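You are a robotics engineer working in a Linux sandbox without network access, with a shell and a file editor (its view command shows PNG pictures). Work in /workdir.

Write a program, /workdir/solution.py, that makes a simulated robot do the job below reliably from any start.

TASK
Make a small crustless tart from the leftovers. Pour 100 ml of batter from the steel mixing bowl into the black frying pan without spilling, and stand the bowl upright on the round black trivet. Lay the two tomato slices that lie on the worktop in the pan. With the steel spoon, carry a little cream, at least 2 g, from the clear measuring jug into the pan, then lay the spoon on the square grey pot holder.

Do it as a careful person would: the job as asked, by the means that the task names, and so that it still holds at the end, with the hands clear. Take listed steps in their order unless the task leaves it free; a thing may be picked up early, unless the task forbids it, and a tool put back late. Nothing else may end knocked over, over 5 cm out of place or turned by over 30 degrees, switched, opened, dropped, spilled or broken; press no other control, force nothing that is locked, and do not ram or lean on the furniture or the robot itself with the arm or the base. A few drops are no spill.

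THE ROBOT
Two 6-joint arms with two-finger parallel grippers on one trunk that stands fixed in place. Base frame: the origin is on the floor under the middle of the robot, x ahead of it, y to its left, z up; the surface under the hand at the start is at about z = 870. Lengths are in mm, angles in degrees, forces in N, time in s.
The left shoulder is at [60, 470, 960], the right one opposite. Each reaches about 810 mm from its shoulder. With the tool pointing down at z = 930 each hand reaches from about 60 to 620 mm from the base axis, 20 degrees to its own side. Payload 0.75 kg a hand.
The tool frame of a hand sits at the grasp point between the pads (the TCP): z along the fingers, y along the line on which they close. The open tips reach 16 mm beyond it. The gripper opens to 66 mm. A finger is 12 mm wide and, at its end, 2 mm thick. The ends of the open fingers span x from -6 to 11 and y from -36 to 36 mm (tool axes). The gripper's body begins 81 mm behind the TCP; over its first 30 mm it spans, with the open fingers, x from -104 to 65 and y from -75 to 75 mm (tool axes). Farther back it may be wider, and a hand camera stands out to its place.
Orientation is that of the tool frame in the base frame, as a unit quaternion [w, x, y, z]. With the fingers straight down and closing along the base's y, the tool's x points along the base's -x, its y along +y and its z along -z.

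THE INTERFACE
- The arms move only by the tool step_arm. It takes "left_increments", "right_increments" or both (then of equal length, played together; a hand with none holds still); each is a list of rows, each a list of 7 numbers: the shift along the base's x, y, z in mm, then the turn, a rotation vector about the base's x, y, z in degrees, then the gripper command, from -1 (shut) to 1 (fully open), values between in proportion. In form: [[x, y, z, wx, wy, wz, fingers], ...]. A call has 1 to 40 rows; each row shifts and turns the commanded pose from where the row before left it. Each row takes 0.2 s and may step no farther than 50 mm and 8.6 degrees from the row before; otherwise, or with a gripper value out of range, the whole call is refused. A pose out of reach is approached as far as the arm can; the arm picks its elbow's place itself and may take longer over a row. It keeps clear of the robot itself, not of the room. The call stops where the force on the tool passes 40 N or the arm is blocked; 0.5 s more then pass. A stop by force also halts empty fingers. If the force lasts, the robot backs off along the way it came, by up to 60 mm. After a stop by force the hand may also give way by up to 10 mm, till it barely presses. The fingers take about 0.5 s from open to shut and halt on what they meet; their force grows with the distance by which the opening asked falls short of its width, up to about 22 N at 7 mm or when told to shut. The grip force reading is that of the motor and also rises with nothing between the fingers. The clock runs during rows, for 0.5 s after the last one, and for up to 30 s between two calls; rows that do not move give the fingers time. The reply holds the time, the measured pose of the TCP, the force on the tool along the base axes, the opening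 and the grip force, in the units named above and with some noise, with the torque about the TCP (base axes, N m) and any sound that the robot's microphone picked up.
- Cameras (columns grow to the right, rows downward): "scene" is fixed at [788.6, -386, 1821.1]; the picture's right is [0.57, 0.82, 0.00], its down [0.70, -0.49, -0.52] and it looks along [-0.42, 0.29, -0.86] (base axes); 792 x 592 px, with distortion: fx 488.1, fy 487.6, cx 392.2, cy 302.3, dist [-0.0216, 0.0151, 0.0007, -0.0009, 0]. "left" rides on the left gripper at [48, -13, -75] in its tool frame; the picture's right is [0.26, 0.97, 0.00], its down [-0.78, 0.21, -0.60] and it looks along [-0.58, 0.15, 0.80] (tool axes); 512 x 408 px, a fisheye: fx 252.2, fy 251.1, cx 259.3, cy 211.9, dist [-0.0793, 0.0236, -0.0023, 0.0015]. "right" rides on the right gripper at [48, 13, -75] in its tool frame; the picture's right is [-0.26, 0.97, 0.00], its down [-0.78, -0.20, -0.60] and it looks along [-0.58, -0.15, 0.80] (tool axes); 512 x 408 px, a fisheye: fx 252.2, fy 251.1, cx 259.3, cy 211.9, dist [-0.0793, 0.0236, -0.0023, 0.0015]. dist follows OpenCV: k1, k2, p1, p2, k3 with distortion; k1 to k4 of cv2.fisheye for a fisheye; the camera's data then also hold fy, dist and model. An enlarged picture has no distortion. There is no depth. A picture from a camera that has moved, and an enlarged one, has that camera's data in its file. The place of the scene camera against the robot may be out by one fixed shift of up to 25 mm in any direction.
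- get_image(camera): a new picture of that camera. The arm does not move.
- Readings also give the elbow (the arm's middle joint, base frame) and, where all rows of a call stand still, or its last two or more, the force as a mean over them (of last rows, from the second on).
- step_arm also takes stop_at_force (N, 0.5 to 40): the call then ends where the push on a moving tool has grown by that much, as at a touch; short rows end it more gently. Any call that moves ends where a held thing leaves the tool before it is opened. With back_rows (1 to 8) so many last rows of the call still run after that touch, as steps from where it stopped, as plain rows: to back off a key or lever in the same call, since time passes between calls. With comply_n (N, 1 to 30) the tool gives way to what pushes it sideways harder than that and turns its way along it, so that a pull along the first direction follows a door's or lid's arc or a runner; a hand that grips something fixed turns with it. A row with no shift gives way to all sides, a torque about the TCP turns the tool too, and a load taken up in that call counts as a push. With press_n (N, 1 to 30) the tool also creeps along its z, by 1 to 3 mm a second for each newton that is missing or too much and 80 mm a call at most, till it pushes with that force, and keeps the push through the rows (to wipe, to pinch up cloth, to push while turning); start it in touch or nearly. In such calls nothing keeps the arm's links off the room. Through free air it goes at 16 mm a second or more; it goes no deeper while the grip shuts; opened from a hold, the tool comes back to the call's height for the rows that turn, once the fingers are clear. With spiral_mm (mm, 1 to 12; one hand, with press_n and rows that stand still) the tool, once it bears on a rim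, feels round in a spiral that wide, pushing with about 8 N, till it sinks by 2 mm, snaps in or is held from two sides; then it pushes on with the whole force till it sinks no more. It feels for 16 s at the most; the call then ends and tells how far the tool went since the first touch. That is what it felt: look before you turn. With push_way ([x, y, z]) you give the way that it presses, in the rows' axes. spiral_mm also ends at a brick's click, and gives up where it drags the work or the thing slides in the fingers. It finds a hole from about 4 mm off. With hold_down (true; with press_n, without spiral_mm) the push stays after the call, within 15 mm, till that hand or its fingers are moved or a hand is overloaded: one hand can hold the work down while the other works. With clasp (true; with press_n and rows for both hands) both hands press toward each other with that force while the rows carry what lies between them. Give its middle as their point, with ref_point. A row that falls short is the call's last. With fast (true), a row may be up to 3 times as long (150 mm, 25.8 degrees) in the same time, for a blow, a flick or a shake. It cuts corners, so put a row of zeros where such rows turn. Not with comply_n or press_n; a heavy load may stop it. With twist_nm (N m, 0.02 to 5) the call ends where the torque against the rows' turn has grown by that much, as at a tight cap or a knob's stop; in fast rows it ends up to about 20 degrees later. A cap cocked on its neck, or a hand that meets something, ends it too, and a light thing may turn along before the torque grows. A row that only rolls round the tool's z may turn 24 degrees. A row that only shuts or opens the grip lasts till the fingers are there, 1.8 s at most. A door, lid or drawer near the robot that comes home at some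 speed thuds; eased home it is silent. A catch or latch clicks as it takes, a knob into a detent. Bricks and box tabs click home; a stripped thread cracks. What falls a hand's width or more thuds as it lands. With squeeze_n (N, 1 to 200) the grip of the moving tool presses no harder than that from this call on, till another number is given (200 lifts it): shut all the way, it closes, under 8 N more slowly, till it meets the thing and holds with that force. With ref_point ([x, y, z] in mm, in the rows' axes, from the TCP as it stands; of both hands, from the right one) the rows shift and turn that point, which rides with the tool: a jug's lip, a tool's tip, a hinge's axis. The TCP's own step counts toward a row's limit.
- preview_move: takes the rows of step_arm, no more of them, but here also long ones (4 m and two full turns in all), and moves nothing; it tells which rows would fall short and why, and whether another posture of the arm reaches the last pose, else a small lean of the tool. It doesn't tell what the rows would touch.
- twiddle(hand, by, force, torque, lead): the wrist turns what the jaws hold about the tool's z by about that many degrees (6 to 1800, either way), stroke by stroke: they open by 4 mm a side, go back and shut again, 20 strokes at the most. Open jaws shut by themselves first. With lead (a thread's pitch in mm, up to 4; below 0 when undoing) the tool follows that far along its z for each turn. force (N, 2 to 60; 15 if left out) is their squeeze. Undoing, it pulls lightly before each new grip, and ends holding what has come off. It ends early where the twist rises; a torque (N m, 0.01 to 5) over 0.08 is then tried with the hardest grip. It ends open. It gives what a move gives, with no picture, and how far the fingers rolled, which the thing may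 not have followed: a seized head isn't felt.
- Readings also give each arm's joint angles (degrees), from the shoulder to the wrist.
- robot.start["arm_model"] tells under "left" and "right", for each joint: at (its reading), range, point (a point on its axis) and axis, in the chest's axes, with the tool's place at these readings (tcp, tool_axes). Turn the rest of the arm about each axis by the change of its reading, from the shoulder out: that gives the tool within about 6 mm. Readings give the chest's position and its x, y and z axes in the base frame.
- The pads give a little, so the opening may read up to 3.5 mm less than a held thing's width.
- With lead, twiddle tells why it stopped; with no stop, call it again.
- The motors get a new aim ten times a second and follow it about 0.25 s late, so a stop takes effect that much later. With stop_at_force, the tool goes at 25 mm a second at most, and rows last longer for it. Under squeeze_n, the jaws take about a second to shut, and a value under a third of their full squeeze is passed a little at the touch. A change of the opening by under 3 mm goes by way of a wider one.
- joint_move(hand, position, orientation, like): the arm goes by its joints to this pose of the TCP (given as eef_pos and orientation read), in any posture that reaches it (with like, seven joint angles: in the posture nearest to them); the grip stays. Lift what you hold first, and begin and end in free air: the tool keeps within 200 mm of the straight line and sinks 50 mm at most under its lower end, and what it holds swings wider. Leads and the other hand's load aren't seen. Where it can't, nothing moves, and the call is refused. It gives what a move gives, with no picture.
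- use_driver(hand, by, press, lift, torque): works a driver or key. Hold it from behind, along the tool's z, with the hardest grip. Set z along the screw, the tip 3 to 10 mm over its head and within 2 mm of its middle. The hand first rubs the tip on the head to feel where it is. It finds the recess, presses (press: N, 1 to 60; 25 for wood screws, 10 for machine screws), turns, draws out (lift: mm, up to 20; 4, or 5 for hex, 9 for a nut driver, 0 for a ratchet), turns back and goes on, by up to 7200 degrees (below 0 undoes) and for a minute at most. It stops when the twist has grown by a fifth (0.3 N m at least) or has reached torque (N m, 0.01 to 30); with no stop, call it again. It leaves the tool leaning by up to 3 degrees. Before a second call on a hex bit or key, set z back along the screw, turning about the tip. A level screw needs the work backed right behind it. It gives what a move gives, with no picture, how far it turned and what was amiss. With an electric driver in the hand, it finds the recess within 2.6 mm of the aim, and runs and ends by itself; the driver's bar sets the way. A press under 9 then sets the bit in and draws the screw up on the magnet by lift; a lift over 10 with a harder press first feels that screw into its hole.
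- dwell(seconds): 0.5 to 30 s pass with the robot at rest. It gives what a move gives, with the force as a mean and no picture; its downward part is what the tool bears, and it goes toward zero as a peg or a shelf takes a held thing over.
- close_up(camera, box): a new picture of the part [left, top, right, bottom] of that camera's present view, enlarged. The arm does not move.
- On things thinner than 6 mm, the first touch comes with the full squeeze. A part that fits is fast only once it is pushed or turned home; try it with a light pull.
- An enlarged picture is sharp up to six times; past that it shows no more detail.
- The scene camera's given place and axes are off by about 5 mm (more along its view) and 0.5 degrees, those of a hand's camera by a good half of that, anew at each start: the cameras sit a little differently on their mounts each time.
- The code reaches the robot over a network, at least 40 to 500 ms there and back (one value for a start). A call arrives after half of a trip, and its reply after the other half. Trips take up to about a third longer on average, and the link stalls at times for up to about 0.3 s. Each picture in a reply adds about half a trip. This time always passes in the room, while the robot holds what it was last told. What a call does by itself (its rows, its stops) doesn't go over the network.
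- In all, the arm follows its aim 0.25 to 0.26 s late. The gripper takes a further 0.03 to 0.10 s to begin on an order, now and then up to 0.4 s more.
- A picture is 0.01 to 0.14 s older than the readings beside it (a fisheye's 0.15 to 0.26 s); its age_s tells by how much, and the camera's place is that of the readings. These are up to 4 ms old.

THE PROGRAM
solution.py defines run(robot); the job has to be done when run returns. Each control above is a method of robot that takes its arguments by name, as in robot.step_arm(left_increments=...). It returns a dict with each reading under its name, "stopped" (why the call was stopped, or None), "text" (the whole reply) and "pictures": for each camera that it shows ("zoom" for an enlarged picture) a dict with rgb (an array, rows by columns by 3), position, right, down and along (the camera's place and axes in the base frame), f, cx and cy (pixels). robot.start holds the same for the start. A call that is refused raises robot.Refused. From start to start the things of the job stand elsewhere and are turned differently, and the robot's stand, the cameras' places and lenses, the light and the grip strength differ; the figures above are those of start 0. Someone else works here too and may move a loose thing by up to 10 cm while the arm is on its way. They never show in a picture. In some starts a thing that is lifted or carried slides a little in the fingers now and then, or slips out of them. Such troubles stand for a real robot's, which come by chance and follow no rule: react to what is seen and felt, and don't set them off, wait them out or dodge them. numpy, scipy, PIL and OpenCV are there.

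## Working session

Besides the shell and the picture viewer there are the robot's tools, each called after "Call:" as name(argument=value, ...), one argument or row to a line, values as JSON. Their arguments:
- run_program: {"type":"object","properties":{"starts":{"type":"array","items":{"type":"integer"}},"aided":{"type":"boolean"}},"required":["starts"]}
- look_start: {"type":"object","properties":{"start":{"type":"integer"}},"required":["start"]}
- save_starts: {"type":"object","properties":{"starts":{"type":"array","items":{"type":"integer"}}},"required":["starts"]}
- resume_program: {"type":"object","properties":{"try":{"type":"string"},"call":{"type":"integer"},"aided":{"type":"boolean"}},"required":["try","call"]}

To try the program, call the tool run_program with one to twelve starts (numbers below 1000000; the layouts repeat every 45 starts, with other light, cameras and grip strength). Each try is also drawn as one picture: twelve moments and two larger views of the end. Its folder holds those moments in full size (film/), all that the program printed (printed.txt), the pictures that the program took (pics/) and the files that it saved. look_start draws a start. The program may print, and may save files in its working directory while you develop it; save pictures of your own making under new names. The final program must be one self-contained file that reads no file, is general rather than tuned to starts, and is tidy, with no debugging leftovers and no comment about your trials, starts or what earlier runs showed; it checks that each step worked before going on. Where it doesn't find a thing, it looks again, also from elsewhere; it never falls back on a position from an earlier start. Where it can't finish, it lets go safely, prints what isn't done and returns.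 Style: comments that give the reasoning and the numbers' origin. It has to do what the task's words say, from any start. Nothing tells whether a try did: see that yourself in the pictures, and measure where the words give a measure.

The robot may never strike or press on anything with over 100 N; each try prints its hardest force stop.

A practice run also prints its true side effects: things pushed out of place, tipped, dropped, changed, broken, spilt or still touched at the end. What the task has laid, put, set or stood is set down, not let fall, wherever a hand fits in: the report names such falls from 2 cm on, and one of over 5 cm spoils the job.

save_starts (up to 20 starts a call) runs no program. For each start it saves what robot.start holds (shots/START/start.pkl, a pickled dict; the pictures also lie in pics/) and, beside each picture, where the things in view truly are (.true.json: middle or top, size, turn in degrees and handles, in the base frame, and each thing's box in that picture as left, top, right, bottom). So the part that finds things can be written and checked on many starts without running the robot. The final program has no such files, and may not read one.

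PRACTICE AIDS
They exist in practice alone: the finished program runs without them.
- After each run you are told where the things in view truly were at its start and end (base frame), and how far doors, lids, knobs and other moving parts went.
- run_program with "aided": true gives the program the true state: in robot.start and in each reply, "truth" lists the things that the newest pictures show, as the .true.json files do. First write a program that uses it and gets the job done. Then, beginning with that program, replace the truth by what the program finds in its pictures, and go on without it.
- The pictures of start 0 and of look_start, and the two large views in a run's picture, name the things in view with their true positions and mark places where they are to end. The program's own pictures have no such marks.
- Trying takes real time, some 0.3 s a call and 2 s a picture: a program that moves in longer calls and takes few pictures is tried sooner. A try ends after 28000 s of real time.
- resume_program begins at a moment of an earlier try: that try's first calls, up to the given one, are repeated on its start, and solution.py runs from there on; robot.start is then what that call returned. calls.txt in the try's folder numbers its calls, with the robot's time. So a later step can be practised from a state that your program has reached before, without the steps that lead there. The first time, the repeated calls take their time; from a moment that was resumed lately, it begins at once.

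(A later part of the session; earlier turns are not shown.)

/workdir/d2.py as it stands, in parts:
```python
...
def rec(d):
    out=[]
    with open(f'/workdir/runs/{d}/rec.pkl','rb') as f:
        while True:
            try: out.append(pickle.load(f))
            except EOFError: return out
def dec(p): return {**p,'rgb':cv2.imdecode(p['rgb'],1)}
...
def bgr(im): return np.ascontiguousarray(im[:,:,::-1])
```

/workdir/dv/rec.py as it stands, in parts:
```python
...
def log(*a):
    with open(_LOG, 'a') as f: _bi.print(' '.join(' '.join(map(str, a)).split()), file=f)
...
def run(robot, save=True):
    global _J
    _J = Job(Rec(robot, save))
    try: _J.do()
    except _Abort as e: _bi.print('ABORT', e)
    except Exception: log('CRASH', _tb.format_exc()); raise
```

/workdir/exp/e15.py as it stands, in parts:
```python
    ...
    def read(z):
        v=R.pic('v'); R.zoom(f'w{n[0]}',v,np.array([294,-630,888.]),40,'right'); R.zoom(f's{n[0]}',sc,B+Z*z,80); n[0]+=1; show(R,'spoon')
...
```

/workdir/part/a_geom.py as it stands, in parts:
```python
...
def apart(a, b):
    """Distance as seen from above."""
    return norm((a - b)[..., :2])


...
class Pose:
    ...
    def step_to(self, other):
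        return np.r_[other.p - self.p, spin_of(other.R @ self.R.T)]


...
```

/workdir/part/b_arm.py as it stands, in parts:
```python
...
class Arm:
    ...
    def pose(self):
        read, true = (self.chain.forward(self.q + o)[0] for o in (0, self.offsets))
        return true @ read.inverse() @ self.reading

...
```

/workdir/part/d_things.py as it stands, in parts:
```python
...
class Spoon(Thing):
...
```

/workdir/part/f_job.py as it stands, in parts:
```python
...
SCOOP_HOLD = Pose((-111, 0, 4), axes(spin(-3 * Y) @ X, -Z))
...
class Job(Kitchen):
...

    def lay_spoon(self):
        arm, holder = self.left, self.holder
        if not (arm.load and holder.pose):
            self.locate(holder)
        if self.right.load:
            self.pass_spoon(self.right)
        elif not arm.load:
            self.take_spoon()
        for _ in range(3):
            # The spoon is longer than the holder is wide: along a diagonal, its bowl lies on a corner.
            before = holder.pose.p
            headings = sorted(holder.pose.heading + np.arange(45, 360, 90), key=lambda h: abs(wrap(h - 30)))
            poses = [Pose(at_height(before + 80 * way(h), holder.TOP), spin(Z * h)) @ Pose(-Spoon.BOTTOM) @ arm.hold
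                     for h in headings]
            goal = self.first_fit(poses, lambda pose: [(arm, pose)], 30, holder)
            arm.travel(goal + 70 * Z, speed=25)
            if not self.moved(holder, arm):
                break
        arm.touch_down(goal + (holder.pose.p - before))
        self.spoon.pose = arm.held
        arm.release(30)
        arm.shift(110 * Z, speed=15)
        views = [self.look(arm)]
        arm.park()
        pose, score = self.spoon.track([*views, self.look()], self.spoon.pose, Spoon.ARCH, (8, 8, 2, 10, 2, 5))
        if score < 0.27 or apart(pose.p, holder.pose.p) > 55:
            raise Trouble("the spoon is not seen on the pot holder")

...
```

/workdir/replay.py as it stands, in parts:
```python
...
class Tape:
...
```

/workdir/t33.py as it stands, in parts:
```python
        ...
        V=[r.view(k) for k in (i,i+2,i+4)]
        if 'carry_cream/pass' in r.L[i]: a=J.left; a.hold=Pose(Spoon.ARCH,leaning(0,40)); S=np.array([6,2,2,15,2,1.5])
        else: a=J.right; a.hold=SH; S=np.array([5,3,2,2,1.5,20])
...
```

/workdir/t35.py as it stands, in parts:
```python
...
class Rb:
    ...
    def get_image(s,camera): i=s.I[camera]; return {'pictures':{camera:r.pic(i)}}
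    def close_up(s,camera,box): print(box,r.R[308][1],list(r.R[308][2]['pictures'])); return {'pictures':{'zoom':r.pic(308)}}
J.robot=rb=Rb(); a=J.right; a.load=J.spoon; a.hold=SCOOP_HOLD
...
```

```bash
cd /workdir; for s in 182 187 193 220 207 216 224; do echo == $s; sed -n '/carry_cream\/scoop/,$p' runs/045_start$s/log.txt | grep -v "^HELD" | cut -c1-170 | sed 's/carry_cream\///; s/\[(.5.8.*//' | head -62; done
```

```text
== 182
#294 t386.9/1207 scoop r6 [ 430.8 -208.8 1008.5] lag 1,1,3 F 4,-1,4 w1.9
#295 t/1210 scoop/check_spoon/look ['scene']
#296 t/1213 scoop/check_spoon/look ['right']
TRACK 0.56 [-1.5 -1.9 -2.6 0. -0.8 -2.6]
#297 t388.4/1217 scoop/settle r2 [ 435.3 -196.9 1023.9] lag 0,1,23 F -1,0,-3 w1.9
#298 t389.4/1220 scoop/settle r2 [ 433.4 -197.2 1038.5] lag 0,0,21 F 0,-1,-3 w1.9
#299 t/1223 scoop/whiteness/look_closely ['scene', [426, 212, 526, 312]] 
WHITE 4.79
#300 t392.6/1233 scoop r12 [ 441.4 -30.3 1039.8] lag 1,2,12 F -9,-7,0 w1.9
#301 t393.8/1245 scoop/settle r3 [ 441.5 -19. 1028.4] lag 2,3,11 F -13,-12,0 w1.9
#302 t394.8/1256 scoop/settle r2 [ 442.8 -16.9 1016.3] lag 2,2,11 F -10,-10,0 w1.9
#303 t397.5/1289 scoop r11 [ 436.8 -194.9 1041.5] lag -3,-2,18 F 16,5,0 w1.9
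#304 t/1292 scoop/whiteness/look_closely ['scene', [429, 212, 529, 312]] 
WHITE 5.54
#305 t400.1/1319 scoop r9 [ 435.4 -146.4 1069.8] lag 1,2,9 F -15,-7,-1 w1.9
#306 t403.7/1343 scoop/wait [3]
#307 t406.0/1367 scoop r9 [ 433.4 -208.8 1000.8] lag 0,-1,5 F 2,1,4 w1.9
#308 t/1371 scoop/check_spoon/look ['scene']
#309 t/1376 scoop/check_spoon/look ['right']
TRACK 0.57 [-2.2 3. 0.2 0. -0.3 -0.7]
#310 t407.6/1383 scoop/settle r2 [ 438. -199.1 1013.7] lag 1,2,23 F -2,-2,-3 w1.9
#311 t408.8/1388 scoop/settle r3 [ 439.1 -196.4 1035.5] lag 1,1,24 F -1,-1,-3 w1.9
#312 t/1392 scoop/whiteness/look_closely ['scene', [426, 214, 526, 314]] 
WHITE 4.98
#313 t411.9/1401 scoop r12 [ 445.2 -29.7 1040.3] lag 3,3,12 F -14,-10,0 w1.9
#314 t413.1/1419 scoop/settle r3 [ 446.7 -16.7 1026.9] lag 2,2,12 F -14,-11,0 w1.9
#315 t414.1/1438 scoop/settle r2 [ 447.4 -15.8 1014.9] lag 3,1,13 F -15,-10,-1 w1.9
#316 t416.9/1493 scoop r11 [ 442. -193.3 1039.1] lag -2,-2,20 F 16,6,0 w1.9
#317 t/1499 scoop/whiteness/look_closely ['scene', [429, 213, 529, 313]] 
WHITE 5.55
#318 t419.4/1551 scoop r9 [ 440.5 -145.2 1069.1] lag 1,1,9 F -15,-7,0 w1.9
#319 t423.0/1618 scoop/wait [3]
#320 t425.5/1657 scoop r9 [ 437.3 -206.4 1000.4] lag 1,-1,5 F 3,1,4 w1.9
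#321 t/1662 scoop/check_spoon/look ['scene']
#322 t/1666 scoop/check_spoon/look ['right']
TRACK 0.59 [-2.1 1.1 0.4 0. -0.3 -1.7]
#323 t427.0/1673 scoop/settle r2 [ 441.8 -196.6 1013.4] lag 1,2,23 F -2,-1,-2 w1.9
#324 t428.2/1686 scoop/settle r3 [ 444.9 -194.7 1034.5] lag -1,1,24 F -1,-1,-4 w1.9
#325 t/1690 scoop/whiteness/look_closely ['scene', [426, 215, 526, 315]] 
WHITE 4.97
#326 t431.3/1706 scoop r12 [ 449.7 -26.9 1038.8] lag 3,2,13 F -15,-9,0 w1.9
#327 t432.5/1724 scoop/settle r3 [ 452. -14.7 1025.7] lag 1,2,12 F -16,-12,0 w1.9
#328 t433.4/1743 scoop/settle r2 [ 453.5 -13. 1019.5] lag 0,0,8 F -1,-3,3 w1.9
#329 t436.2/1797 scoop r11 [ 446.9 -190.1 1038.7] lag -3,-3,20 F 16,4,0 w1.9
#330 t/1802 scoop/whiteness/look_closely ['scene', [429, 213, 529, 313]] 
WHITE 5.52
#331 t438.8/1848 scoop r9 [ 445.6 -144. 1066.1] lag 0,2,10 F -16,-8,0 w1.9
#332 t442.3/1905 scoop/wait [3]
#333 t447.8/1959 put_back/untip l24 [462.3 290.9 998.3] lag 0,1,-1 F 9,-8,7 w3.4
#334 t449.2/1967 put_back/carry/settle l4 [ 457.3 293.4 1000.4] lag 4,-3,15 F -6,2,-14 w3.4
#335 t450.2/1975 put_back/carry/settle l2 [ 463.4 292.1 1010.8] lag 3,-5,19 F 0,1,-14 w3.4
#336 t455.0/2008 put_back/carry l21 [ 394.8 264.7 1027.2] lag 3,-4,3 F -11,12,-11 w3.4
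#337 t455.8/2010 put_back/carry/touch_down/settle l1 [ 396. 263.5 1026.4] lag 1,-3,-2 F 1,0,0 w3.4
#338 t456.7/2013 put_back/carry/touch_down/settle l2 [ 392.8 263.9 1010.7] lag 2,-4,-2 F 2,0,1 w3.4
#339 t457.5/2016 put_back/carry/touch_down/shift l1 [ 393.6 263.1 1007.3] lag 1,-3,-3 F 1,-1,0 w3.4
#340 t458.3/2018 put_back/carry/touch_down/shift l1 [ 393.2 263.1 1002.7] lag 2,-3,-2 F 1,-1,0 w3.4
#341 t459.0/2021 put_back/carry/touch_down/shift l1 [392.8 262.9 998.7] lag 2,-3,-2 F 1,-1,1 w3.4
#342 t459.8/2024 put_back/carry/touch_down/shift l1 [394.1 262.9 998.5] lag 1,-2,-6 F 4,-5,11 w3.4
#343 t460.6/2028 put_back/carry/touch_down/relax l1 [393.9 263.2 998.4] lag 0,0,3 F 8,-8,-1 w3.4
#344 t462.4/2035 put_back/release/grip l1 [394.1 263.6 998.1] lag 0,-1,3 F -2,2,0 w8.7
#345 t463.4/2040 put_back/release/grip l1 [393.9 263.4 998. ] lag 0,-1,3 F -2,1,-1 w43.7
#346 t466.0/2049 put_back/shift l10 [ 363. 227.5 1082.6] lag -2,-3,5 F -2,4,-7 w43.7
== 187
#303 t402.6/1226 scoop r6 [ 428.2 -209. 1007.4] lag 0,1,3 F 4,-1,5 w1.9
#304 t/1229 scoop/check_spoon/look ['scene']
#305 t/1232 scoop/check_spoon/look ['right']
TRACK 0.55 [ 1.5 -2.7 -0.8 0. -0.9 -2. ]
#306 t404.3/1236 scoop/settle r2 [ 429.2 -200.3 1022. ] lag 0,1,22 F -1,-2,-4 w1.9
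#307 t405.3/1239 scoop/settle r2 [ 428.9 -200.3 1035.8] lag 0,0,22 F -2,-1,-5 w1.9
#308 t/1243 scoop/whiteness/look_closely ['scene', [419, 216, 519, 316]] 
WHITE 4.66
#309 t408.5/1252 scoop r12 [ 437. -34.5 1040.4] lag 1,3,11 F -15,-12,0 w1.9
#310 t409.7/1261 scoop/settle r2 [ 438.2 -22.6 1027.5] lag 0,3,11 F -16,-12,0 w1.9
#311 t410.7/1272 scoop/settle r2 [ 439. -20.5 1018.4] lag -1,2,9 F -7,-6,2 w1.9
#312 t413.5/1303 scoop r11 [ 433.5 -198. 1040.2] lag -5,-3,17 F 16,6,0 w1.9
#313 t/1307 scoop/whiteness/look_closely ['scene', [422, 215, 522, 315]] 
WHITE 5.52
#314 t416.0/1337 scoop r8 [ 431.7 -149.8 1069.5] lag 0,2,11 F -15,-7,-1 w1.9
#315 t419.6/1362 scoop/wait [3]
#316 t422.1/1427 scoop r9 [ 429.7 -212.5 1001.9] lag -1,-1,3 F 4,1,6 w1.9 [('heard', 'thud, thud')]
#317 t/1438 scoop/check_spoon/look ['scene']
#318 t/1453 scoop/check_spoon/look ['right']
TRACK 0.53 [-0.3 0. 0.1 0. -0.1 -0.7]
#319 t423.7/1517 scoop/settle r2 [ 431.2 -204.7 1014.7] lag 0,2,21 F -2,0,-5 w1.9
#320 t424.9/1688 scoop/settle r3 [ 431.4 -202.6 1033.4] lag -1,2,23 F -1,-2,-5 w1.9 [('heard', 'thud')]
#321 t/1714 scoop/whiteness/look_closely ['scene', [418, 219, 518, 319]] 
WHITE 4.90
#322 t428.2/2157 scoop r12 [ 438.9 -35. 1040.4] lag 1,3,10 F -15,-11,0 w1.9 [('heard', 'thud')]
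#323 t430.8/2269 scoop r10 [ 434.4 -199.7 1038.2] lag -4,-1,18 F 16,4,0 w1.9 [('heard', 'thud, thud')]
== 193
#289 t432.6/1195 scoop r5 [ 401.1 -196.7 1006.1] lag -1,0,2 F 1,0,5 w1.9
#290 t/1198 scoop/check_spoon/look ['scene']
#291 t/1202 scoop/check_spoon/look ['right']
TRACK 0.53 [ 4.3 -5. -1.9 0. -0.3 -3.8]
#292 t434.8/1206 scoop/settle r2 [ 406.2 -191.1 1021.3] lag -1,0,21 F 0,3,-4 w1.9
#293 t435.9/1210 scoop/settle r2 [ 403. -193.7 1037.2] lag -1,0,20 F 6,3,-3 w1.9
#294 t/1214 scoop/whiteness/look_closely ['scene', [412, 247, 512, 347]] 
WHITE 4.23
#295 t439.5/1223 scoop r12 [ 439.3 -33.5 1041.2] lag 1,5,10 F -12,-10,0 w1.9
#296 t440.6/1231 scoop/settle r2 [ 442.6 -21.2 1029.1] lag 0,4,10 F -11,-11,0 w1.9
#297 t441.7/1248 scoop/settle r2 [ 444.3 -16.6 1018.3] lag 1,4,9 F -12,-11,0 w1.9
#298 t444.6/1300 scoop r11 [ 405.2 -190.6 1042.7] lag -3,-3,15 F 14,6,0 w1.9
#299 t/1306 scoop/whiteness/look_closely ['scene', [415, 246, 515, 346]] 
WHITE 5.07
#300 t447.3/1345 scoop r8 [ 415.8 -143.5 1074.5] lag 0,3,8 F -12,-7,0 w1.9
#301 t451.1/1656 scoop/wait [3] [('heard', 'thud, thud')]
#302 t453.6/2001 scoop r9 [ 401. -204.5 1001.1] lag 1,0,4 F 1,1,4 w1.9 [('heard', 'thud')]
#303 t/2020 scoop/check_spoon/look ['scene']
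#304 t/2051 scoop/check_spoon/look ['right']
TRACK 0.51 [-4. -0.2 0. 0. 0. -1.3]
#305 t455.7/2127 scoop/settle r2 [ 406.5 -191.9 1013.4] lag 1,0,22 F 2,-2,-6 w1.9
#306 t457.1/2155 scoop/settle r3 [ 406.6 -191. 1034.4] lag 1,0,22 F 1,0,-5 w1.9
== 220
#284 t427.3/1176 scoop r6 [ 447.1 -147.6 1017.7] lag 0,-1,1 F 3,-1,5 w1.9
#285 t/1178 scoop/check_spoon/look ['scene']
#286 t/1181 scoop/check_spoon/look ['right']
TRACK 0.50 [ 2.6 5.3 -0.8 -0. -0.1 0.7]
#287 t429.5/1185 scoop/settle r2 [ 452.9 -141.9 1024.2] lag -1,0,27 F -1,-2,-11 w1.9
#288 t430.6/1189 scoop/settle r2 [ 451.5 -136.5 1033.9] lag -1,0,27 F 0,-2,-11 w1.9
#289 t/1191 scoop/whiteness/look_closely ['scene', [418, 249, 518, 349]] 
WHITE 4.35
#290 t434.2/1199 scoop r12 [ 488.6 25.7 1044. ] lag 0,3,11 F -15,-14,-1 w1.9
#291 t435.3/1205 scoop/settle r2 [ 491.6 38. 1030.6] lag 0,2,12 F -16,-16,-2 w1.9
#292 t436.4/1221 scoop/settle r2 [ 492.9 39.5 1018.3] lag -1,2,9 F -10,-9,2 w1.9
#293 t439.4/1272 scoop r11 [ 455. -135.1 1040.4] lag -4,-1,21 F 15,9,-6 w1.9
#294 t/1281 scoop/whiteness/look_closely ['scene', [421, 248, 521, 348]] 
WHITE 5.25
#295 t442.1/1311 scoop r8 [ 463.2 -88.8 1070.8] lag 0,5,9 F -17,-10,-8 w1.7
#296 t445.8/1344 scoop/wait [3]
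#297 t448.4/1444 scoop r9 [ 449.7 -146.8 1000.7] lag 1,-1,2 F 3,3,5 w0.0
#298 t/1470 scoop/check_spoon/look ['scene']
#299 t/1515 scoop/check_spoon/look ['right']
TRACK 0.39 [-6.2 -0.6 4.4 0. -1.2 -1.5]
#300 t450.5/1683 scoop/settle r2 [ 454.7 -135.5 1009.1] lag 2,3,22 F -4,-3,-8 w0.0
#301 t451.8/1934 scoop/settle r3 [ 457.8 -131.6 1025.6] lag 0,1,27 F 0,-2,-9 w0.0
#302 t452.7/2042 scoop/settle r1 [ 457.8 -131.4 1029.8] lag -2,0,28 F 5,1,-9 w0.0 [('heard', 'thud')]
#303 t/2077 scoop/whiteness/look_closely ['scene', [419, 250, 519, 350]] 
WHITE 4.83
#304 t456.2/2218 scoop r12 [ 492.8 30.1 1038.3] lag 1,3,12 F -16,-14,-1 w0.0 [('heard', 'thud, thud, thud')]
#305 t459.0/2275 scoop r10 [ 460.9 -127.3 1035.7] lag -5,-4,22 F 16,9,-6 w0.0
== 207
#309 t460.3/1298 scoop r6 [ 444.8 -197.1 1006.6] lag 1,1,3 F 2,-1,6 w1.9
#310 t/1302 scoop/check_spoon/look ['scene']
#311 t/1305 scoop/check_spoon/look ['right']
TRACK 0.53 [-4.4 -1.6 -4.2 0. 0.6 -3. ]
#312 t462.3/1310 scoop/settle r2 [ 452.2 -185.4 1026.3] lag 0,3,16 F -8,-2,0 w1.9
#313 t463.2/1312 scoop/settle r1 [ 452.5 -184. 1027.3] lag -1,1,24 F -1,-1,-4 w1.9
#314 t464.1/1315 scoop/settle r1 [ 452. -184.7 1036. ] lag -1,0,23 F 7,1,-3 w1.9
#315 t/1318 scoop/whiteness/look_closely ['scene', [406, 230, 506, 330]] 
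WHITE 4.48
#316 t467.6/1329 scoop r12 [ 486. -22.5 1040.4] lag 3,3,11 F -16,-11,0 w0.0
#317 t468.9/1343 scoop/settle r3 [ 489.8 -10.8 1027.1] lag 2,3,12 F -16,-13,0 w0.0
#318 t470.0/1362 scoop/settle r2 [ 491.6 -9.2 1014.8] lag 2,3,12 F -18,-11,0 w0.0
#319 t472.9/1415 scoop r11 [ 454.2 -182.4 1037.8] lag -4,-2,21 F 17,5,1 w0.0
#320 t/1424 scoop/whiteness/look_closely ['scene', [409, 229, 509, 329]] 
WHITE 5.12
#321 t475.8/1452 scoop r9 [ 461.7 -137. 1065.7] lag 1,3,11 F -16,-7,-1 w0.0
#322 t479.4/1477 scoop/wait [3]
#323 t481.9/1495 scoop r9 [ 448.7 -194.3 999.5] lag 1,-3,5 F 2,1,6 w0.0
#324 t/1501 scoop/check_spoon/look ['scene']
#325 t/1507 scoop/check_spoon/look ['right']
TRACK 0.44 [ 0.2 2.2 1. 0. -2.9 0.4]
#326 t484.0/1517 scoop/settle r2 [ 453.6 -186.5 1013.6] lag 0,0,26 F 0,-1,-4 w0.0
#327 t485.3/1526 scoop/settle r3 [ 454.4 -186.1 1038.6] lag -1,-1,26 F 0,0,-5 w0.0
#328 t/1532 scoop/whiteness/look_closely ['scene', [406, 232, 506, 332]] 
WHITE 4.81
#329 t488.8/1560 scoop r12 [ 490.1 -24.1 1044.1] lag 2,2,13 F -17,-12,0 w0.0
#330 t490.3/1582 scoop/settle r3 [ 493. -11.6 1031.7] lag 2,2,13 F -15,-12,0 w0.0
#331 t491.4/1602 scoop/settle r2 [ 493.9 -9.6 1018.5] lag 2,2,13 F -16,-11,0 w0.0
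#332 t494.3/1658 scoop r11 [ 458.8 -184.9 1042.7] lag -5,-2,22 F 18,5,0 w0.0
#333 t/1666 scoop/whiteness/look_closely ['scene', [408, 230, 508, 330]] 
WHITE 5.14
#334 t497.0/1682 scoop r8 [ 464.9 -136.2 1069.4] lag 1,3,10 F -17,-8,-2 w0.0
#335 t500.7/1699 scoop/wait [3]
#336 t503.6/1788 scoop r9 [ 450.7 -195.3 1004.1] lag 1,-1,4 F -3,-2,-1 w0.0 STOP stopped in row 9 (right hand): the held thing left the tool; the commanded po
PRINT Trouble: the right arm was stopped in row 9 (right hand): the held thing left the tool; the commanded pose is now the measured one.
#337 t504.5/1996 recover/grip l1 [ 534.9 165.3 1029.3] lag 2,0,8 F 1,-1,0 w3.6 [('heard', 'thud')]
#338 t510.1/2295 recover/put_back/untip l24 [564.6 291. 994.4] lag 2,2,3 F 11,-6,8 w3.6 [('heard', 'thud')]
== 216
#411 t562.2/1619 scoop r6 [ 528.4 -210.6 1004.8] lag 1,1,5 F 4,-2,3 w2.1
#412 t/1622 scoop/check_spoon/look ['scene']
#413 t/1625 scoop/check_spoon/look ['right']
TRACK 0.47 [ -3. -12.7 -2.3 0. 0.3 -6.9]
#414 t564.1/1630 scoop/settle r2 [ 529.9 -198.3 1032.3] lag 0,1,10 F -19,-2,0 w1.9
#415 t/1633 scoop/whiteness/look_closely ['scene', [412, 237, 512, 337]] 
WHITE 4.67
#416 t567.5/1645 scoop r12 [ 537.8 -31. 1021.8] lag 1,2,13 F -25,-12,-1 w1.7
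#417 t568.6/1661 scoop/settle r2 [ 539.4 -19.9 1009.7] lag 0,3,13 F -25,-14,0 w1.9
#418 t571.5/1711 scoop r11 [ 533. -194.9 1014.8] lag -3,-2,27 F 23,5,-1 w1.7
#419 t/1718 scoop/whiteness/look_closely ['scene', [412, 240, 512, 340]] 
WHITE 5.17
#420 t574.1/1744 scoop r8 [ 532.1 -150.2 1066.3] lag -1,2,11 F -27,-9,-5 w1.7
#421 t577.8/1769 scoop/wait [3]
#422 t580.3/1828 scoop r9 [ 528.1 -209.3 997.5] lag 0,-2,6 F 4,1,4 w1.7
#423 t/1848 scoop/check_spoon/look ['scene']
#424 t/1865 scoop/check_spoon/look ['right']
TRACK 0.43 [ 0.6 1.3 0.4 0. -0.2 -1.5]
#425 t582.2/1965 scoop/settle r2 [ 533.4 -203. 1018.1] lag -1,1,16 F -16,-2,-1 w1.7 [('heard', 'thud, thud')]
#426 t583.6/2091 scoop/settle r2 [ 535. -201.3 1025.8] lag -2,1,24 F 0,1,1 w0.0 STOP stopped in row 2 (right hand): the held thing left the tool; the commande
PRINT Trouble: the right arm was stopped in row 2 (right hand): the held thing left the tool; the commanded pose is now the measured one.
#427 t584.5/2179 recover/grip l1 [ 551.2 163. 1034.9] lag 1,-2,2 F -3,3,-2 w6.1 [('heard', 'thud')]
== 224
#292 t503.4/1309 scoop r5 [ 446.3 -208.3 1025.2] lag 0,9,-19 F 1,1,-10 w0.0 STOP stopped in row 5 (right hand): the held thing left the tool; the commanded po
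PRINT Trouble: the right arm was stopped in row 5 (right hand): the held thing left the tool; the commanded pose is now the measured one.
#293 t504.6/1316 recover/grip l1 [ 535.9 165.5 1031.2] lag 1,-2,6 F -6,6,-4 w3.4
#294 t510.4/1346 recover/put_back/untip l24 [564.1 291.7 996.2] lag 2,-1,1 F 6,-4,6 w3.4
#295 t512.2/1351 recover/put_back/carry/settle l4 [560. 293. 996.7] lag 2,-2,18 F 1,-2,-9 w3.4
#296 t513.6/1354 recover/put_back/carry/settle l2 [ 561.3 294.2 1001. ] lag 3,-6,32 F 2,0,-14 w3.4
#297 t514.9/1358 recover/put_back/carry/settle l2 [ 563.2 289.9 1015.9] lag 2,-6,31 F 13,-4,-8 w3.4
#298 t520.1/1371 recover/put_back/carry l21 [ 444.2 258.4 1042.2] lag 4,-4,5 F -12,12,-12 w3.4
#299 t521.2/1374 recover/put_back/carry/touch_down/settle l1 [ 444.1 256.9 1040.2] lag 4,-3,2 F 3,-1,0 w3.4
#300 t523.0/1379 recover/put_back/carry/touch_down/settle l4 [ 444.7 260. 1013.3] lag 4,-2,-1 F 0,-2,1 w3.4
#301 t524.1/1382 recover/put_back/carry/touch_down/settle l1 [ 445.5 260.8 1008.3] lag 4,-2,1 F -4,3,-4 w3.4
#302 t525.2/1385 recover/put_back/carry/touch_down/shift l1 [ 445.3 261. 1005.9] lag 4,-2,-1 F 0,-1,1 w3.4
#303 t526.4/1388 recover/put_back/carry/touch_down/shift l1 [ 444.6 261.4 1001. ] lag 4,-3,0 F 0,-1,1 w3.4
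#304 t527.5/1391 recover/put_back/carry/touch_down/shift l1 [445.7 261. 999.2] lag 3,-3,-2 F 4,-6,8 w3.4
#305 t528.7/1395 recover/put_back/carry/touch_down/shift l1 [445.9 262. 998.5] lag 3,-4,-6 F 7,-8,12 w3.4
#306 t529.9/1398 recover/put_back/carry/touch_down/relax l1 [444.8 262.8 997.9] lag 1,-1,4 F 13,-10,3 w3.4
#307 t532.0/1403 recover/put_back/release/grip l1 [444.8 263. 998.1] lag 1,-1,3 F 2,0,0 w8.8
#308 t533.4/1406 recover/put_back/release/grip l1 [444.8 262.9 997.9] lag 1,-1,4 F 4,-5,3 w43.7
#309 t536.4/1412 recover/put_back/shift l10 [ 412.4 225.1 1083. ] lag -1,-1,5 F -5,8,-8 w43.7
#310 t541.6/1422 recover/put_back/park/swing l21 [ 60.4 219.5 1124.8] lag 0,1,-5 F 1,-9,8 w43.7
#311 t542.7/1425 recover/grip r1 [ 446.9 -209.1 1033.5] lag -1,1,-8 F 2,0,-3 w0.0
#312 t544.1/1427 recover/release/grip r1 [ 446.9 -209.1 1033.6] lag -1,1,-8 F 1,0,-3 w6.0
#313 t545.4/1429 recover/release/grip r1 [ 446.9 -209.1 1033.8] lag -1,1,-8 F 2,-1,-2 w40.0
#314 t547.6/1433 recover/shift r6 [ 434.6 -274.8 1041. ] lag -4,-1,-7 F 15,3,-6 w40.0
#315 t549.1/1436 recover/park/rise r3 [ 435.7 -275.3 1082.9] lag -1,0,-3 F 2,1,-9 w40.0
#316 t552.9/1443 recover/park/swing r14 [ 270.5 -107.9 1371.1] lag -7,-9,-4 F 1,2,-8 w40.0
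#317 t554.8/1446 recover/park/swing r0 [ 272.7 -100.2 1220.5] lag -16,-16,147 F 6,13,5 w40.0
#318 t558.8/1454 recover/park/swing r15 [ 61.7 -218.6 1110.9] lag -2,-1,9 F 1,3,-8 w40.0
#319 t/1457 locate/look ['scene']
FIND pan v1 0.42 [539.2 -31.6] g-0.1
#320 t/1461 take_spoon/locate/look ['scene']
FIND spoon v1 0.20 [400. -84.7] g0.0
PRINT Trouble: it is out of reach.
#321 t/1466 locate/look ['scene']
FIND pan v1 0.43 [539.1 -31.5] g-0.1
#322 t/1469 take_spoon/locate/look ['scene']
FIND spoon v1 0.19 [399.8 -84.8] g0.0
PRINT Trouble: it is out of reach.
PRINT Not done: carrying cream into the pan; laying the spoon on the pot holder; seeing that the tart is whole
```

View /workdir/runs/045_start185/film.png

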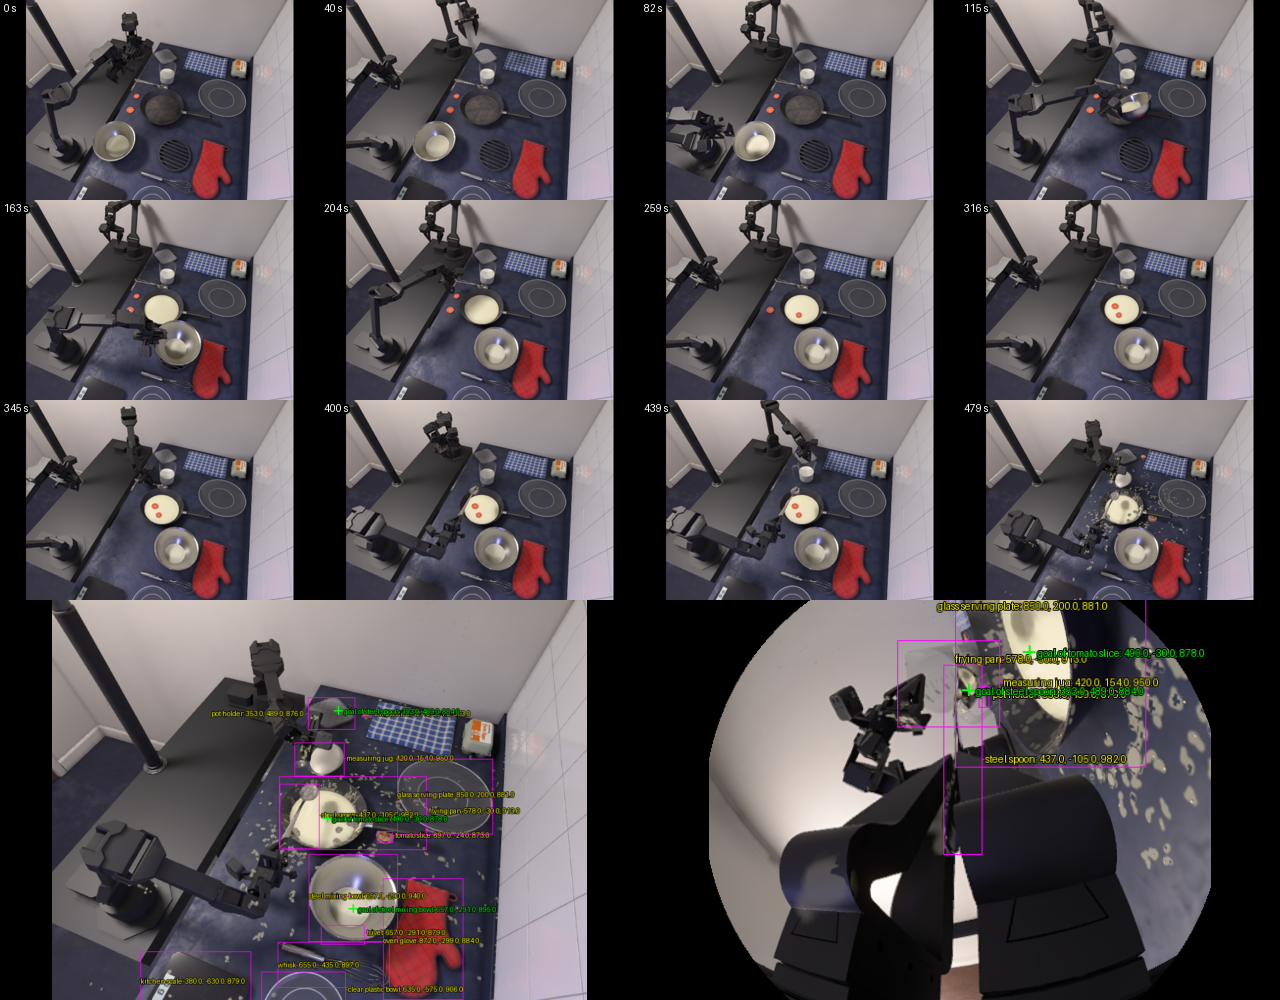

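```bash
cd /workdir; cat d3.py; cat part/d_things.py | sed -n '/^class Spoon/,/^class Holder/p'; for s in 182 185 187 193 207 216 220 224; do echo == $s; grep -n "FIND slice v2\|FIND pan v3" runs/045_start$s/log.txt | tail -3; done; cat replay.py
```

```text
from d2 import *
import re
class Run:
    """views of a recorded try with its calibration"""
    def __init__(s,d):
        s.d=d; s.R=rec(d); s.txt=open(f'runs/{d}/log.txt').read(); s.L=['']+[l for l in s.txt.split('\n') if l[:1]=='#']
        class Rb: start=s.R[0][2]
        s.J=J=Job(Rb); f=f'runs/{d}/cal.pkl'
        if not os.path.exists(f):
            n=[i for i,l in enumerate(s.L) if 'survey' in l and s.R[i][0]=='get_image']; V=[s.view(i,False) for i in n]
            marks=[t for t in J.round_things if t.find(V[-1:],J.cells(t))]; J.calibrate(V,marks)
            pickle.dump((J.scene_error,[(a.offsets,a.mount) for a in J.arms]),open(f,'wb'))
        J.scene_error,o=pickle.load(open(f,'rb'))
        for a,x in zip(J.arms,o): a.offsets,a.mount=x
    def at(s,i):
        for k in range(i+1): s.J.readings.update(s.R[k][2])
    def pic(s,i): return dec(list(s.R[i][2]['pictures'].values())[0])
    def view(s,i,whole=True):
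        s.at(i); J=s.J; cam=s.R[i][1]['camera']; arm=getattr(J,cam,None); p=s.pic(i); v=View(p,arm); J.correct(v); v.rgb=p['rgb']
        for o in J.arms:
            for c in o.blocks() if o is not arm else []: v.hide(c)
        if whole: v.clear=v.whole
        return v
    def truth(s,i): return TT(s.R[i][2].get('truth') or [])
    def calls(s,pat): return [i for i,l in enumerate(s.L) if re.search(pat,l) and i<len(s.R)]
def dots(v,P,col=(0,255,0),im=None):
    im=bgr(v.rgb) if im is None else im
    for u in v.project(np.asarray(P,float)).reshape(-1,2):
        if np.abs(u).max()<3000: cv2.circle(im,tuple(np.round(u).astype(int)),1,col,-1)
    return im
if __name__=='__main__':
    for d in sys.argv[1:]: Run(d.split('/')[-1])
class Spoon(Thing):
    name, least, contrast, turns = "spoon", 0.07, (0.1, 1, 0), range(0, 360, 3)
    outline = spoon_outline()
    patches = [np.outer(range(-110, 50, 10), X), circle(17, count=12) + 94 * X]
    widths = 1, 14
    TIP, BOTTOM, ARCH = np.array([[134, 0, 15], [102, 0, 0], [18, 0, 19]], float)

    def looks(self, light, warm, red, busy):
        return ramp(warm, 0.12, 0.27) * ramp(busy, 0.03, 0.08) * ramp(red, 0.3, 0.2)

    def posts(self):
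        return [(point, 3) for point in self.pose @ self.outline]

    def track(self, views, pose, pivot, spread):
        """Its pose near this one, within a spread about a pivot in its own axes; and the score."""
        random = np.random.default_rng(0)
        trials = random.normal(size=(4000, 6))
        for shrink in (0.3, 0.15, 0.07, 0):
            steps = trials * spread
            turns = np.swapaxes(spin(steps[:, 3:]), 1, 2)
            points = pose @ ((self.outline - pivot) @ turns + pivot + steps[:, None, :3])
            tangents = self.tangents @ turns @ pose.R.T
            scores = sum(view.support(points, tangents).mean(1) for view in views)
            order = np.argsort(0.01 * (trials ** 2).sum(1) - scores)[:30]
            trials = np.repeat(trials[order], 30, 0) + shrink * random.normal(size=(900, 6))
        shift, turn = steps[order[0]].reshape(2, 3)
        # The roll hardly shows in so thin a thing, and is left out.
        return pose @ (Pose().turned(turn * [0, 1, 1], pivot) + shift), scores[order[0]] / len(views)

    def whiteness(self, view, pose):
        """How bright the brightest 11 mm of its hollow are; a glint or a droplet is smaller."""
        hollow = np.moveaxis(np.mgrid[72:125, -22:23, 4:5], 0, -1)[:, :, 0]
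        light = cv2.erode(sample(view.light, view.project(pose @ hollow)), np.ones((11, 11)))
        return light[norm((hollow - [98, 0, 4]) / [17, 11, 1]) < 1].max()


class Jug(Thing):
    """The jug is clear, so it is found by the cream in it. Its x points to its handle."""

    name, least, contrast, skirt = "measuring jug", 0.22, (0.5, 0, 0), 63
    outline, patches = circle(52.2, 67.6), [rings(27, 44)]
    heavy, lift, widths = True, 18, (1.5, 8)

    def looks(self, light, warm, red, busy):
        return ramp(light, 0.4, 0.7) * ramp(red, 0.3, 0.2)

    def posts(self):
        return [(self.pose @ [0, 0, 145], 60), (self.pose @ [84, 0, 143], 20)]

    def match(self, views, allowed, base):
        score, pose, growth = super().match(views, allowed, base)
        if len(views) > 4:
            return score, Pose(pose.p, spin(Z * self.handle(views, pose.p))), growth
        if self.pose is None:
            return score, pose, growth
        # A few views don't show the handle: they can only tell that the jug is still there.
        return score * (apart(pose.p, self.pose.p) < 12), Pose(pose.p, self.pose.R), growth

    def handle(self, views, place):
        """The heading at which edges run along the handle's bar, its top and its root."""
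        lines = [np.linspace((r, y, 45), (r, y, 125), 10) for r in (90, 100) for y in (-9, 9)]
        lines += [np.linspace((64, y, 140), (95, y, 140), 6) for y in (-10, 10)]
        lines += [np.linspace((56, 23 * s, 145), (68, 5 * s, 145), 4) for s in (-1, 1)]
        tangents = np.vstack([unit(np.gradient(line, axis=0)) for line in lines])
        headings = np.arange(0, 360, 2)
        turns = np.swapaxes(spin(np.outer(headings, Z)), 1, 2)
        points = place + np.vstack(lines) @ turns
        return headings[sum(view.support(points, tangents @ turns).mean(1) for view in views).argmax()]
== 182
258:FIND slice v2 0.68 [490.6 -79.1] g-0.4
259:FIND slice v2 0.34 [437.2 -29.3] g-4.0
333:FIND pan v3 0.23 [491.4 -29.9] g-0.0
== 185
254:FIND slice v2 0.73 [446.2 -22.6] g0.4
255:FIND slice v2 0.55 [493.1 -77.6] g-3.6
331:FIND pan v3 0.22 [493.4 -24.5] g-0.0
== 187
271:FIND slice v2 0.70 [441.4 -27. ] g0.4
272:FIND slice v2 0.43 [489.5 -84. ] g-3.3
345:FIND pan v3 0.15 [491.2 -31.4] g-0.1
== 193
258:FIND slice v2 0.75 [443.1 -27.3] g0.1
259:FIND slice v2 0.38 [493.1 -80.1] g-4.1
331:FIND pan v3 0.24 [493.2 -29.3] g-0.0
== 207
277:FIND slice v2 0.75 [489.9 -26.9] g0.2
278:FIND slice v2 0.41 [534. -86.2] g-3.9
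355:FIND pan v3 0.32 [539.5 -30.9] g-0.1
== 216
322:FIND pan v3 0.43 [588.6 -32.2] g-0.1
389:FIND pan v3 0.38 [588.2 -32.3] g-0.0
457:FIND pan v3 0.42 [588.4 -32.4] g-0.1
== 220
249:FIND slice v2 0.71 [520. -31.8] g0.2
250:FIND slice v2 0.44 [487.6 17.3] g-3.7
326:FIND pan v3 0.27 [540.4 24.9] g-0.1
== 224
253:FIND slice v2 0.79 [536.8 -83.7] g-0.2
254:FIND slice v2 0.45 [488.7 -30.1] g-4.1
331:FIND pan v3 0.18 [539.6 -31.9] g-0.1
# python replay.py RUN  : re-runs the current parts on the recorded replies; log in /tmp/replay.txt
from d2 import *
exec(compile(open('/workdir/dv/rec.py').read(),'rec.py','exec'))
class End(BaseException): pass
class Tape:
    class Refused(Exception): pass
    def __init__(s,d,upto=None): s.R=rec(d)[:upto]; s.i=0; s.start=s.get()
    def get(s):
        r=dict(s.R[s.i][2])
        if r.get('pictures'): r['pictures']={k:dec(p) for k,p in r['pictures'].items()}
        return r
    def __getattr__(s,name):
        def call(**kw):
            s.i+=1
            if s.i>=len(s.R) or s.R[s.i][0]!=name: raise End(s.i)
            return s.get()
        return call
def replay(d,upto=None):
    global _LOG; _LOG='/tmp/replay.txt'; open(_LOG,'w'); _T.clear()
    try: run(Tape(d,upto),False)
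    except End as e: log('END',e)
    return _J
if __name__=='__main__': replay(sys.argv[1])
```

```bash
cd /workdir; nproc; cat > t36.py <<'E'
from replay import *
import replay as rp
d=sys.argv[1]
rp._LOG=f'/tmp/rp_{d}.txt'; open(rp._LOG,'w')
old=rp.log
S={}
def lg(*a):
    t=' '.join(map(str,a))
    if t[:1]=='#' and rp._J.right.load is rp._J.spoon:
        J=rp._J; h=J.right.held; tip=h@Spoon.TIP
        t=t[:60].replace('carry_cream/','')+f" | w{J.right.width} tip-pan {tip-J.pan.pose.p} pitch {np.degrees(np.arcsin(-h.x[2])):.0f} roll {np.degrees(np.arcsin(h.y[2])):.0f} dsl {[round(float(apart(tip,s.pose.p))) for s in J.laid]} hold {SCOOP_HOLD.step_to(J.right.hold)}"
    old(t)
rp.log=lg
try: rp.run(Tape(d),False)
except End as e: pass
E
for s in 182 185 187 193 207 216 220 224; do OMP_NUM_THREADS=1 timeout 250 python t36.py 045_start$s > /dev/null 2>&1 & done; wait; for s in 182 185 187 193 207 216 220 224; do echo == $s; grep "tip-pan" /tmp/rp_045_start$s.txt | grep "scoop/wait\|scoop r[89] \|scoop r11" | sed 's/ \[.*|/ |/' | head -8; done
```

```text
2
== 182
#303 t397.5/42 scoop r11 | w1.9 tip-pan [-44.9 75.6 135.7] pitch 10 roll -1 dsl [132, 76] hold [ 1.7 -3. 4.1 -0. 0.8 2.6]
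#305 t400.1/42 scoop r9 | w1.9 tip-pan [-51.2 59.8 31.9] pitch 45 roll 1 dsl [120, 59] hold [ 1.7 -3. 4.1 -0. 0.8 2.6]
#306 t403.7/42 scoop/wait | w1.9 tip-pan [-51.2 59.8 31.9] pitch 45 roll 1 dsl [120, 59] hold [ 1.7 -3. 4.1 -0. 0.8 2.6]
#307 t406.0/42 scoop r9 | w1.9 tip-pan [-50.1 61.2 91.1] pitch 11 roll -0 dsl [121, 61] hold [ 1.7 -3. 4.1 -0. 0.8 2.6]
#316 t416.9/44 scoop r11 | w1.9 tip-pan [-43. 75.2 134.4] pitch 10 roll -1 dsl [131, 75] hold [ 4. -7.3 4.5 0. 1.1 3.3]
#318 t419.4/44 scoop r9 | w1.9 tip-pan [-50.5 58.5 31.8] pitch 46 roll 0 dsl [119, 58] hold [ 4. -7.3 4.5 0. 1.1 3.3]
#319 t423.0/44 scoop/wait | w1.9 tip-pan [-50.5 58.5 31.8] pitch 46 roll 0 dsl [119, 58] hold [ 4. -7.3 4.5 0. 1.1 3.3]
#320 t425.5/44 scoop r9 | w1.9 tip-pan [-50.4 61.5 91.2] pitch 11 roll -0 dsl [121, 61] hold [ 4. -7.3 4.5 0. 1.1 3.3]
== 185
#302 t469.6/41 scoop r11 | w2.0 tip-pan [-55.9 69.5 138.5] pitch 9 roll -1 dsl [68, 135] hold [-0.9 -0.9 0.7 -0. -1.2 3.1]
#304 t472.5/41 scoop r8 | w2.0 tip-pan [-57.6 54.3 24. ] pitch 46 roll 1 dsl [53, 122] hold [-0.9 -0.9 0.7 -0. -1.2 3.1]
#305 t476.3/41 scoop/wait | w2.0 tip-pan [-57.6 54.3 24. ] pitch 46 roll 1 dsl [53, 122] hold [-0.9 -0.9 0.7 -0. -1.2 3.1]
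#306 t478.9/41 scoop r9 | w2.0 tip-pan [-57. 57.3 90.6] pitch 11 roll 0 dsl [56, 124] hold [-0.9 -0.9 0.7 -0. -1.2 3.1]
== 187
#312 t413.5/42 scoop r11 | w1.9 tip-pan [-45.3 77.3 136.1] pitch 10 roll -1 dsl [73, 137] hold [-1.5 -1.1 2.7 -0. 0.9 2. ]
#314 t416.0/42 scoop r8 | w1.9 tip-pan [-53.1 60.5 29.9] pitch 45 roll 1 dsl [56, 124] hold [-1.5 -1.1 2.7 -0. 0.9 2. ]
#315 t419.6/42 scoop/wait | w1.9 tip-pan [-53.1 60.5 29.9] pitch 45 roll 1 dsl [56, 124] hold [-1.5 -1.1 2.7 -0. 0.9 2. ]
#316 t422.1/42 scoop r9 | w1.9 tip-pan [-50.8 62.3 93.6] pitch 11 roll -0 dsl [58, 125] hold [-1.5 -1.1 2.7 -0. 0.9 2. ]
== 193
#298 t444.6/42 scoop r11 | w1.9 tip-pan [-34.8 80. 138.8] pitch 10 roll -0 dsl [80, 135] hold [-4.3 -2.7 2.5 -0. 0.3 3.8]
#300 t447.3/42 scoop r8 | w1.9 tip-pan [-40.5 62.8 32.7] pitch 45 roll 0 dsl [62, 121] hold [-4.3 -2.7 2.5 -0. 0.3 3.8]
#301 t451.1/42 scoop/wait | w1.9 tip-pan [-40.5 62.8 32.7] pitch 45 roll 0 dsl [62, 121] hold [-4.3 -2.7 2.5 -0. 0.3 3.8]
#302 t453.6/42 scoop r9 | w1.9 tip-pan [-40.1 65.7 92.7] pitch 11 roll -0 dsl [64, 123] hold [-4.3 -2.7 2.5 -0. 0.3 3.8]
== 207
#319 t472.9/46 scoop r11 | w0.0 tip-pan [-34.5 81.6 134.5] pitch 10 roll -0 dsl [79, 140] hold [ 4.3 -3.9 3.1 -0. -0.6 3. ]
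#321 t475.8/46 scoop r9 | w0.0 tip-pan [-44.1 64.7 29.3] pitch 46 roll 1 dsl [61, 126] hold [ 4.3 -3.9 3.1 -0. -0.6 3. ]
#322 t479.4/46 scoop/wait | w0.0 tip-pan [-44.1 64.7 29.3] pitch 46 roll 1 dsl [61, 126] hold [ 4.3 -3.9 3.1 -0. -0.6 3. ]
#323 t481.9/46 scoop r9 | w0.0 tip-pan [-42.9 69.4 90.5] pitch 11 roll -0 dsl [66, 130] hold [ 4.3 -3.9 3.1 -0. -0.6 3. ]
#332 t494.3/47 scoop r11 | w0.0 tip-pan [-33.4 78.5 133.5] pitch 10 roll -1 dsl [76, 137] hold [ 4.6 -5.4 7.4 0.1 2.3 2.6]
#334 t497.0/47 scoop r8 | w0.0 tip-pan [-43.1 62.6 30.1] pitch 46 roll 1 dsl [59, 124] hold [ 4.6 -5.4 7.4 0.1 2.3 2.6]
#335 t500.7/47 scoop/wait | w0.0 tip-pan [-43.1 62.6 30.1] pitch 46 roll 1 dsl [59, 124] hold [ 4.6 -5.4 7.4 0.1 2.3 2.6]
#336 t503.6/47 scoop r9 | w0.0 tip-pan [-42.4 67.8 92. ] pitch 11 roll 0 dsl [64, 128] hold [ 4.6 -5.4 7.4 0.1 2.3 2.6]
== 216
#418 t571.5/47 scoop r11 | w1.7 tip-pan [-44.1 78.1 112.8] pitch 10 roll 2 dsl [129, 91] hold [ 2.2 -0.4 1.8 -0. -0.3 6.9]
#420 t574.1/47 scoop r8 | w1.7 tip-pan [-48.8 58. 28.8] pitch 46 roll 1 dsl [112, 71] hold [ 2.2 -0.4 1.8 -0. -0.3 6.9]
#421 t577.8/47 scoop/wait | w1.7 tip-pan [-48.8 58. 28.8] pitch 46 roll 1 dsl [112, 71] hold [ 2.2 -0.4 1.8 -0. -0.3 6.9]
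#422 t580.3/47 scoop r9 | w1.7 tip-pan [-50.1 62.8 89.2] pitch 11 roll 0 dsl [117, 76] hold [ 2.2 -0.4 1.8 -0. -0.3 6.9]
== 220
#293 t439.4/45 scoop r11 | w1.9 tip-pan [-31.4 79.7 137.7] pitch 10 roll -1 dsl [137, 90] hold [-2.6 -3.9 0.9 0. 0.1 -0.7]
#295 t442.1/45 scoop r8 | w1.7 tip-pan [-42.2 63.1 30.6] pitch 46 roll 1 dsl [122, 71] hold [-2.6 -3.9 0.9 0. 0.1 -0.7]
#296 t445.8/45 scoop/wait | w1.7 tip-pan [-42.2 63.1 30.6] pitch 46 roll 1 dsl [122, 71] hold [-2.6 -3.9 0.9 0. 0.1 -0.7]
#297 t448.4/45 scoop r9 | w0.0 tip-pan [-40.6 68.1 92.8] pitch 11 roll -0 dsl [126, 77] hold [-2.6 -3.9 0.9 0. 0.1 -0.7]
== 224
```

```bash
cd /workdir; cat > t37.py <<'E'
from d3 import *
rows=[]
for s in sys.argv[2:]:
    d='045_start'+s; R=rec(d); L=['']+[l for l in open(f'runs/{d}/log.txt').read().split('\n') if l[:1]=='#']
    box=[R[i][1]['box'] for i in range(len(R)) if R[i][0]=='close_up'][0]
    ims=[]
    for i,l in enumerate(L):
        if i<len(R) and R[i][0]=='get_image' and R[i][1]['camera']=='scene' and ('scoop/' in l or 'lay_spoon' in l):
            im=bgr(dec(R[i][2]['pictures']['scene'])['rgb']); x,y=box[0]-50,box[1]+10
            c=cv2.resize(im[y:y+170,x:x+170],(390,390),interpolation=cv2.INTER_CUBIC); cv2.putText(c,f'{s} #{i}',(5,20),0,0.6,(0,255,0),2); ims.append(c)
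    rows+=ims[1:4] if s=='182' else ims[1:2]
while len(rows)%4: rows.append(rows[0]*0)
cv2.imwrite(sys.argv[1],np.vstack([np.hstack(rows[i:i+4]) for i in range(0,len(rows),4)]))
E
python t37.py v/m37.png 182 207 187 216 220 185 193
```

```text
(no output)
```

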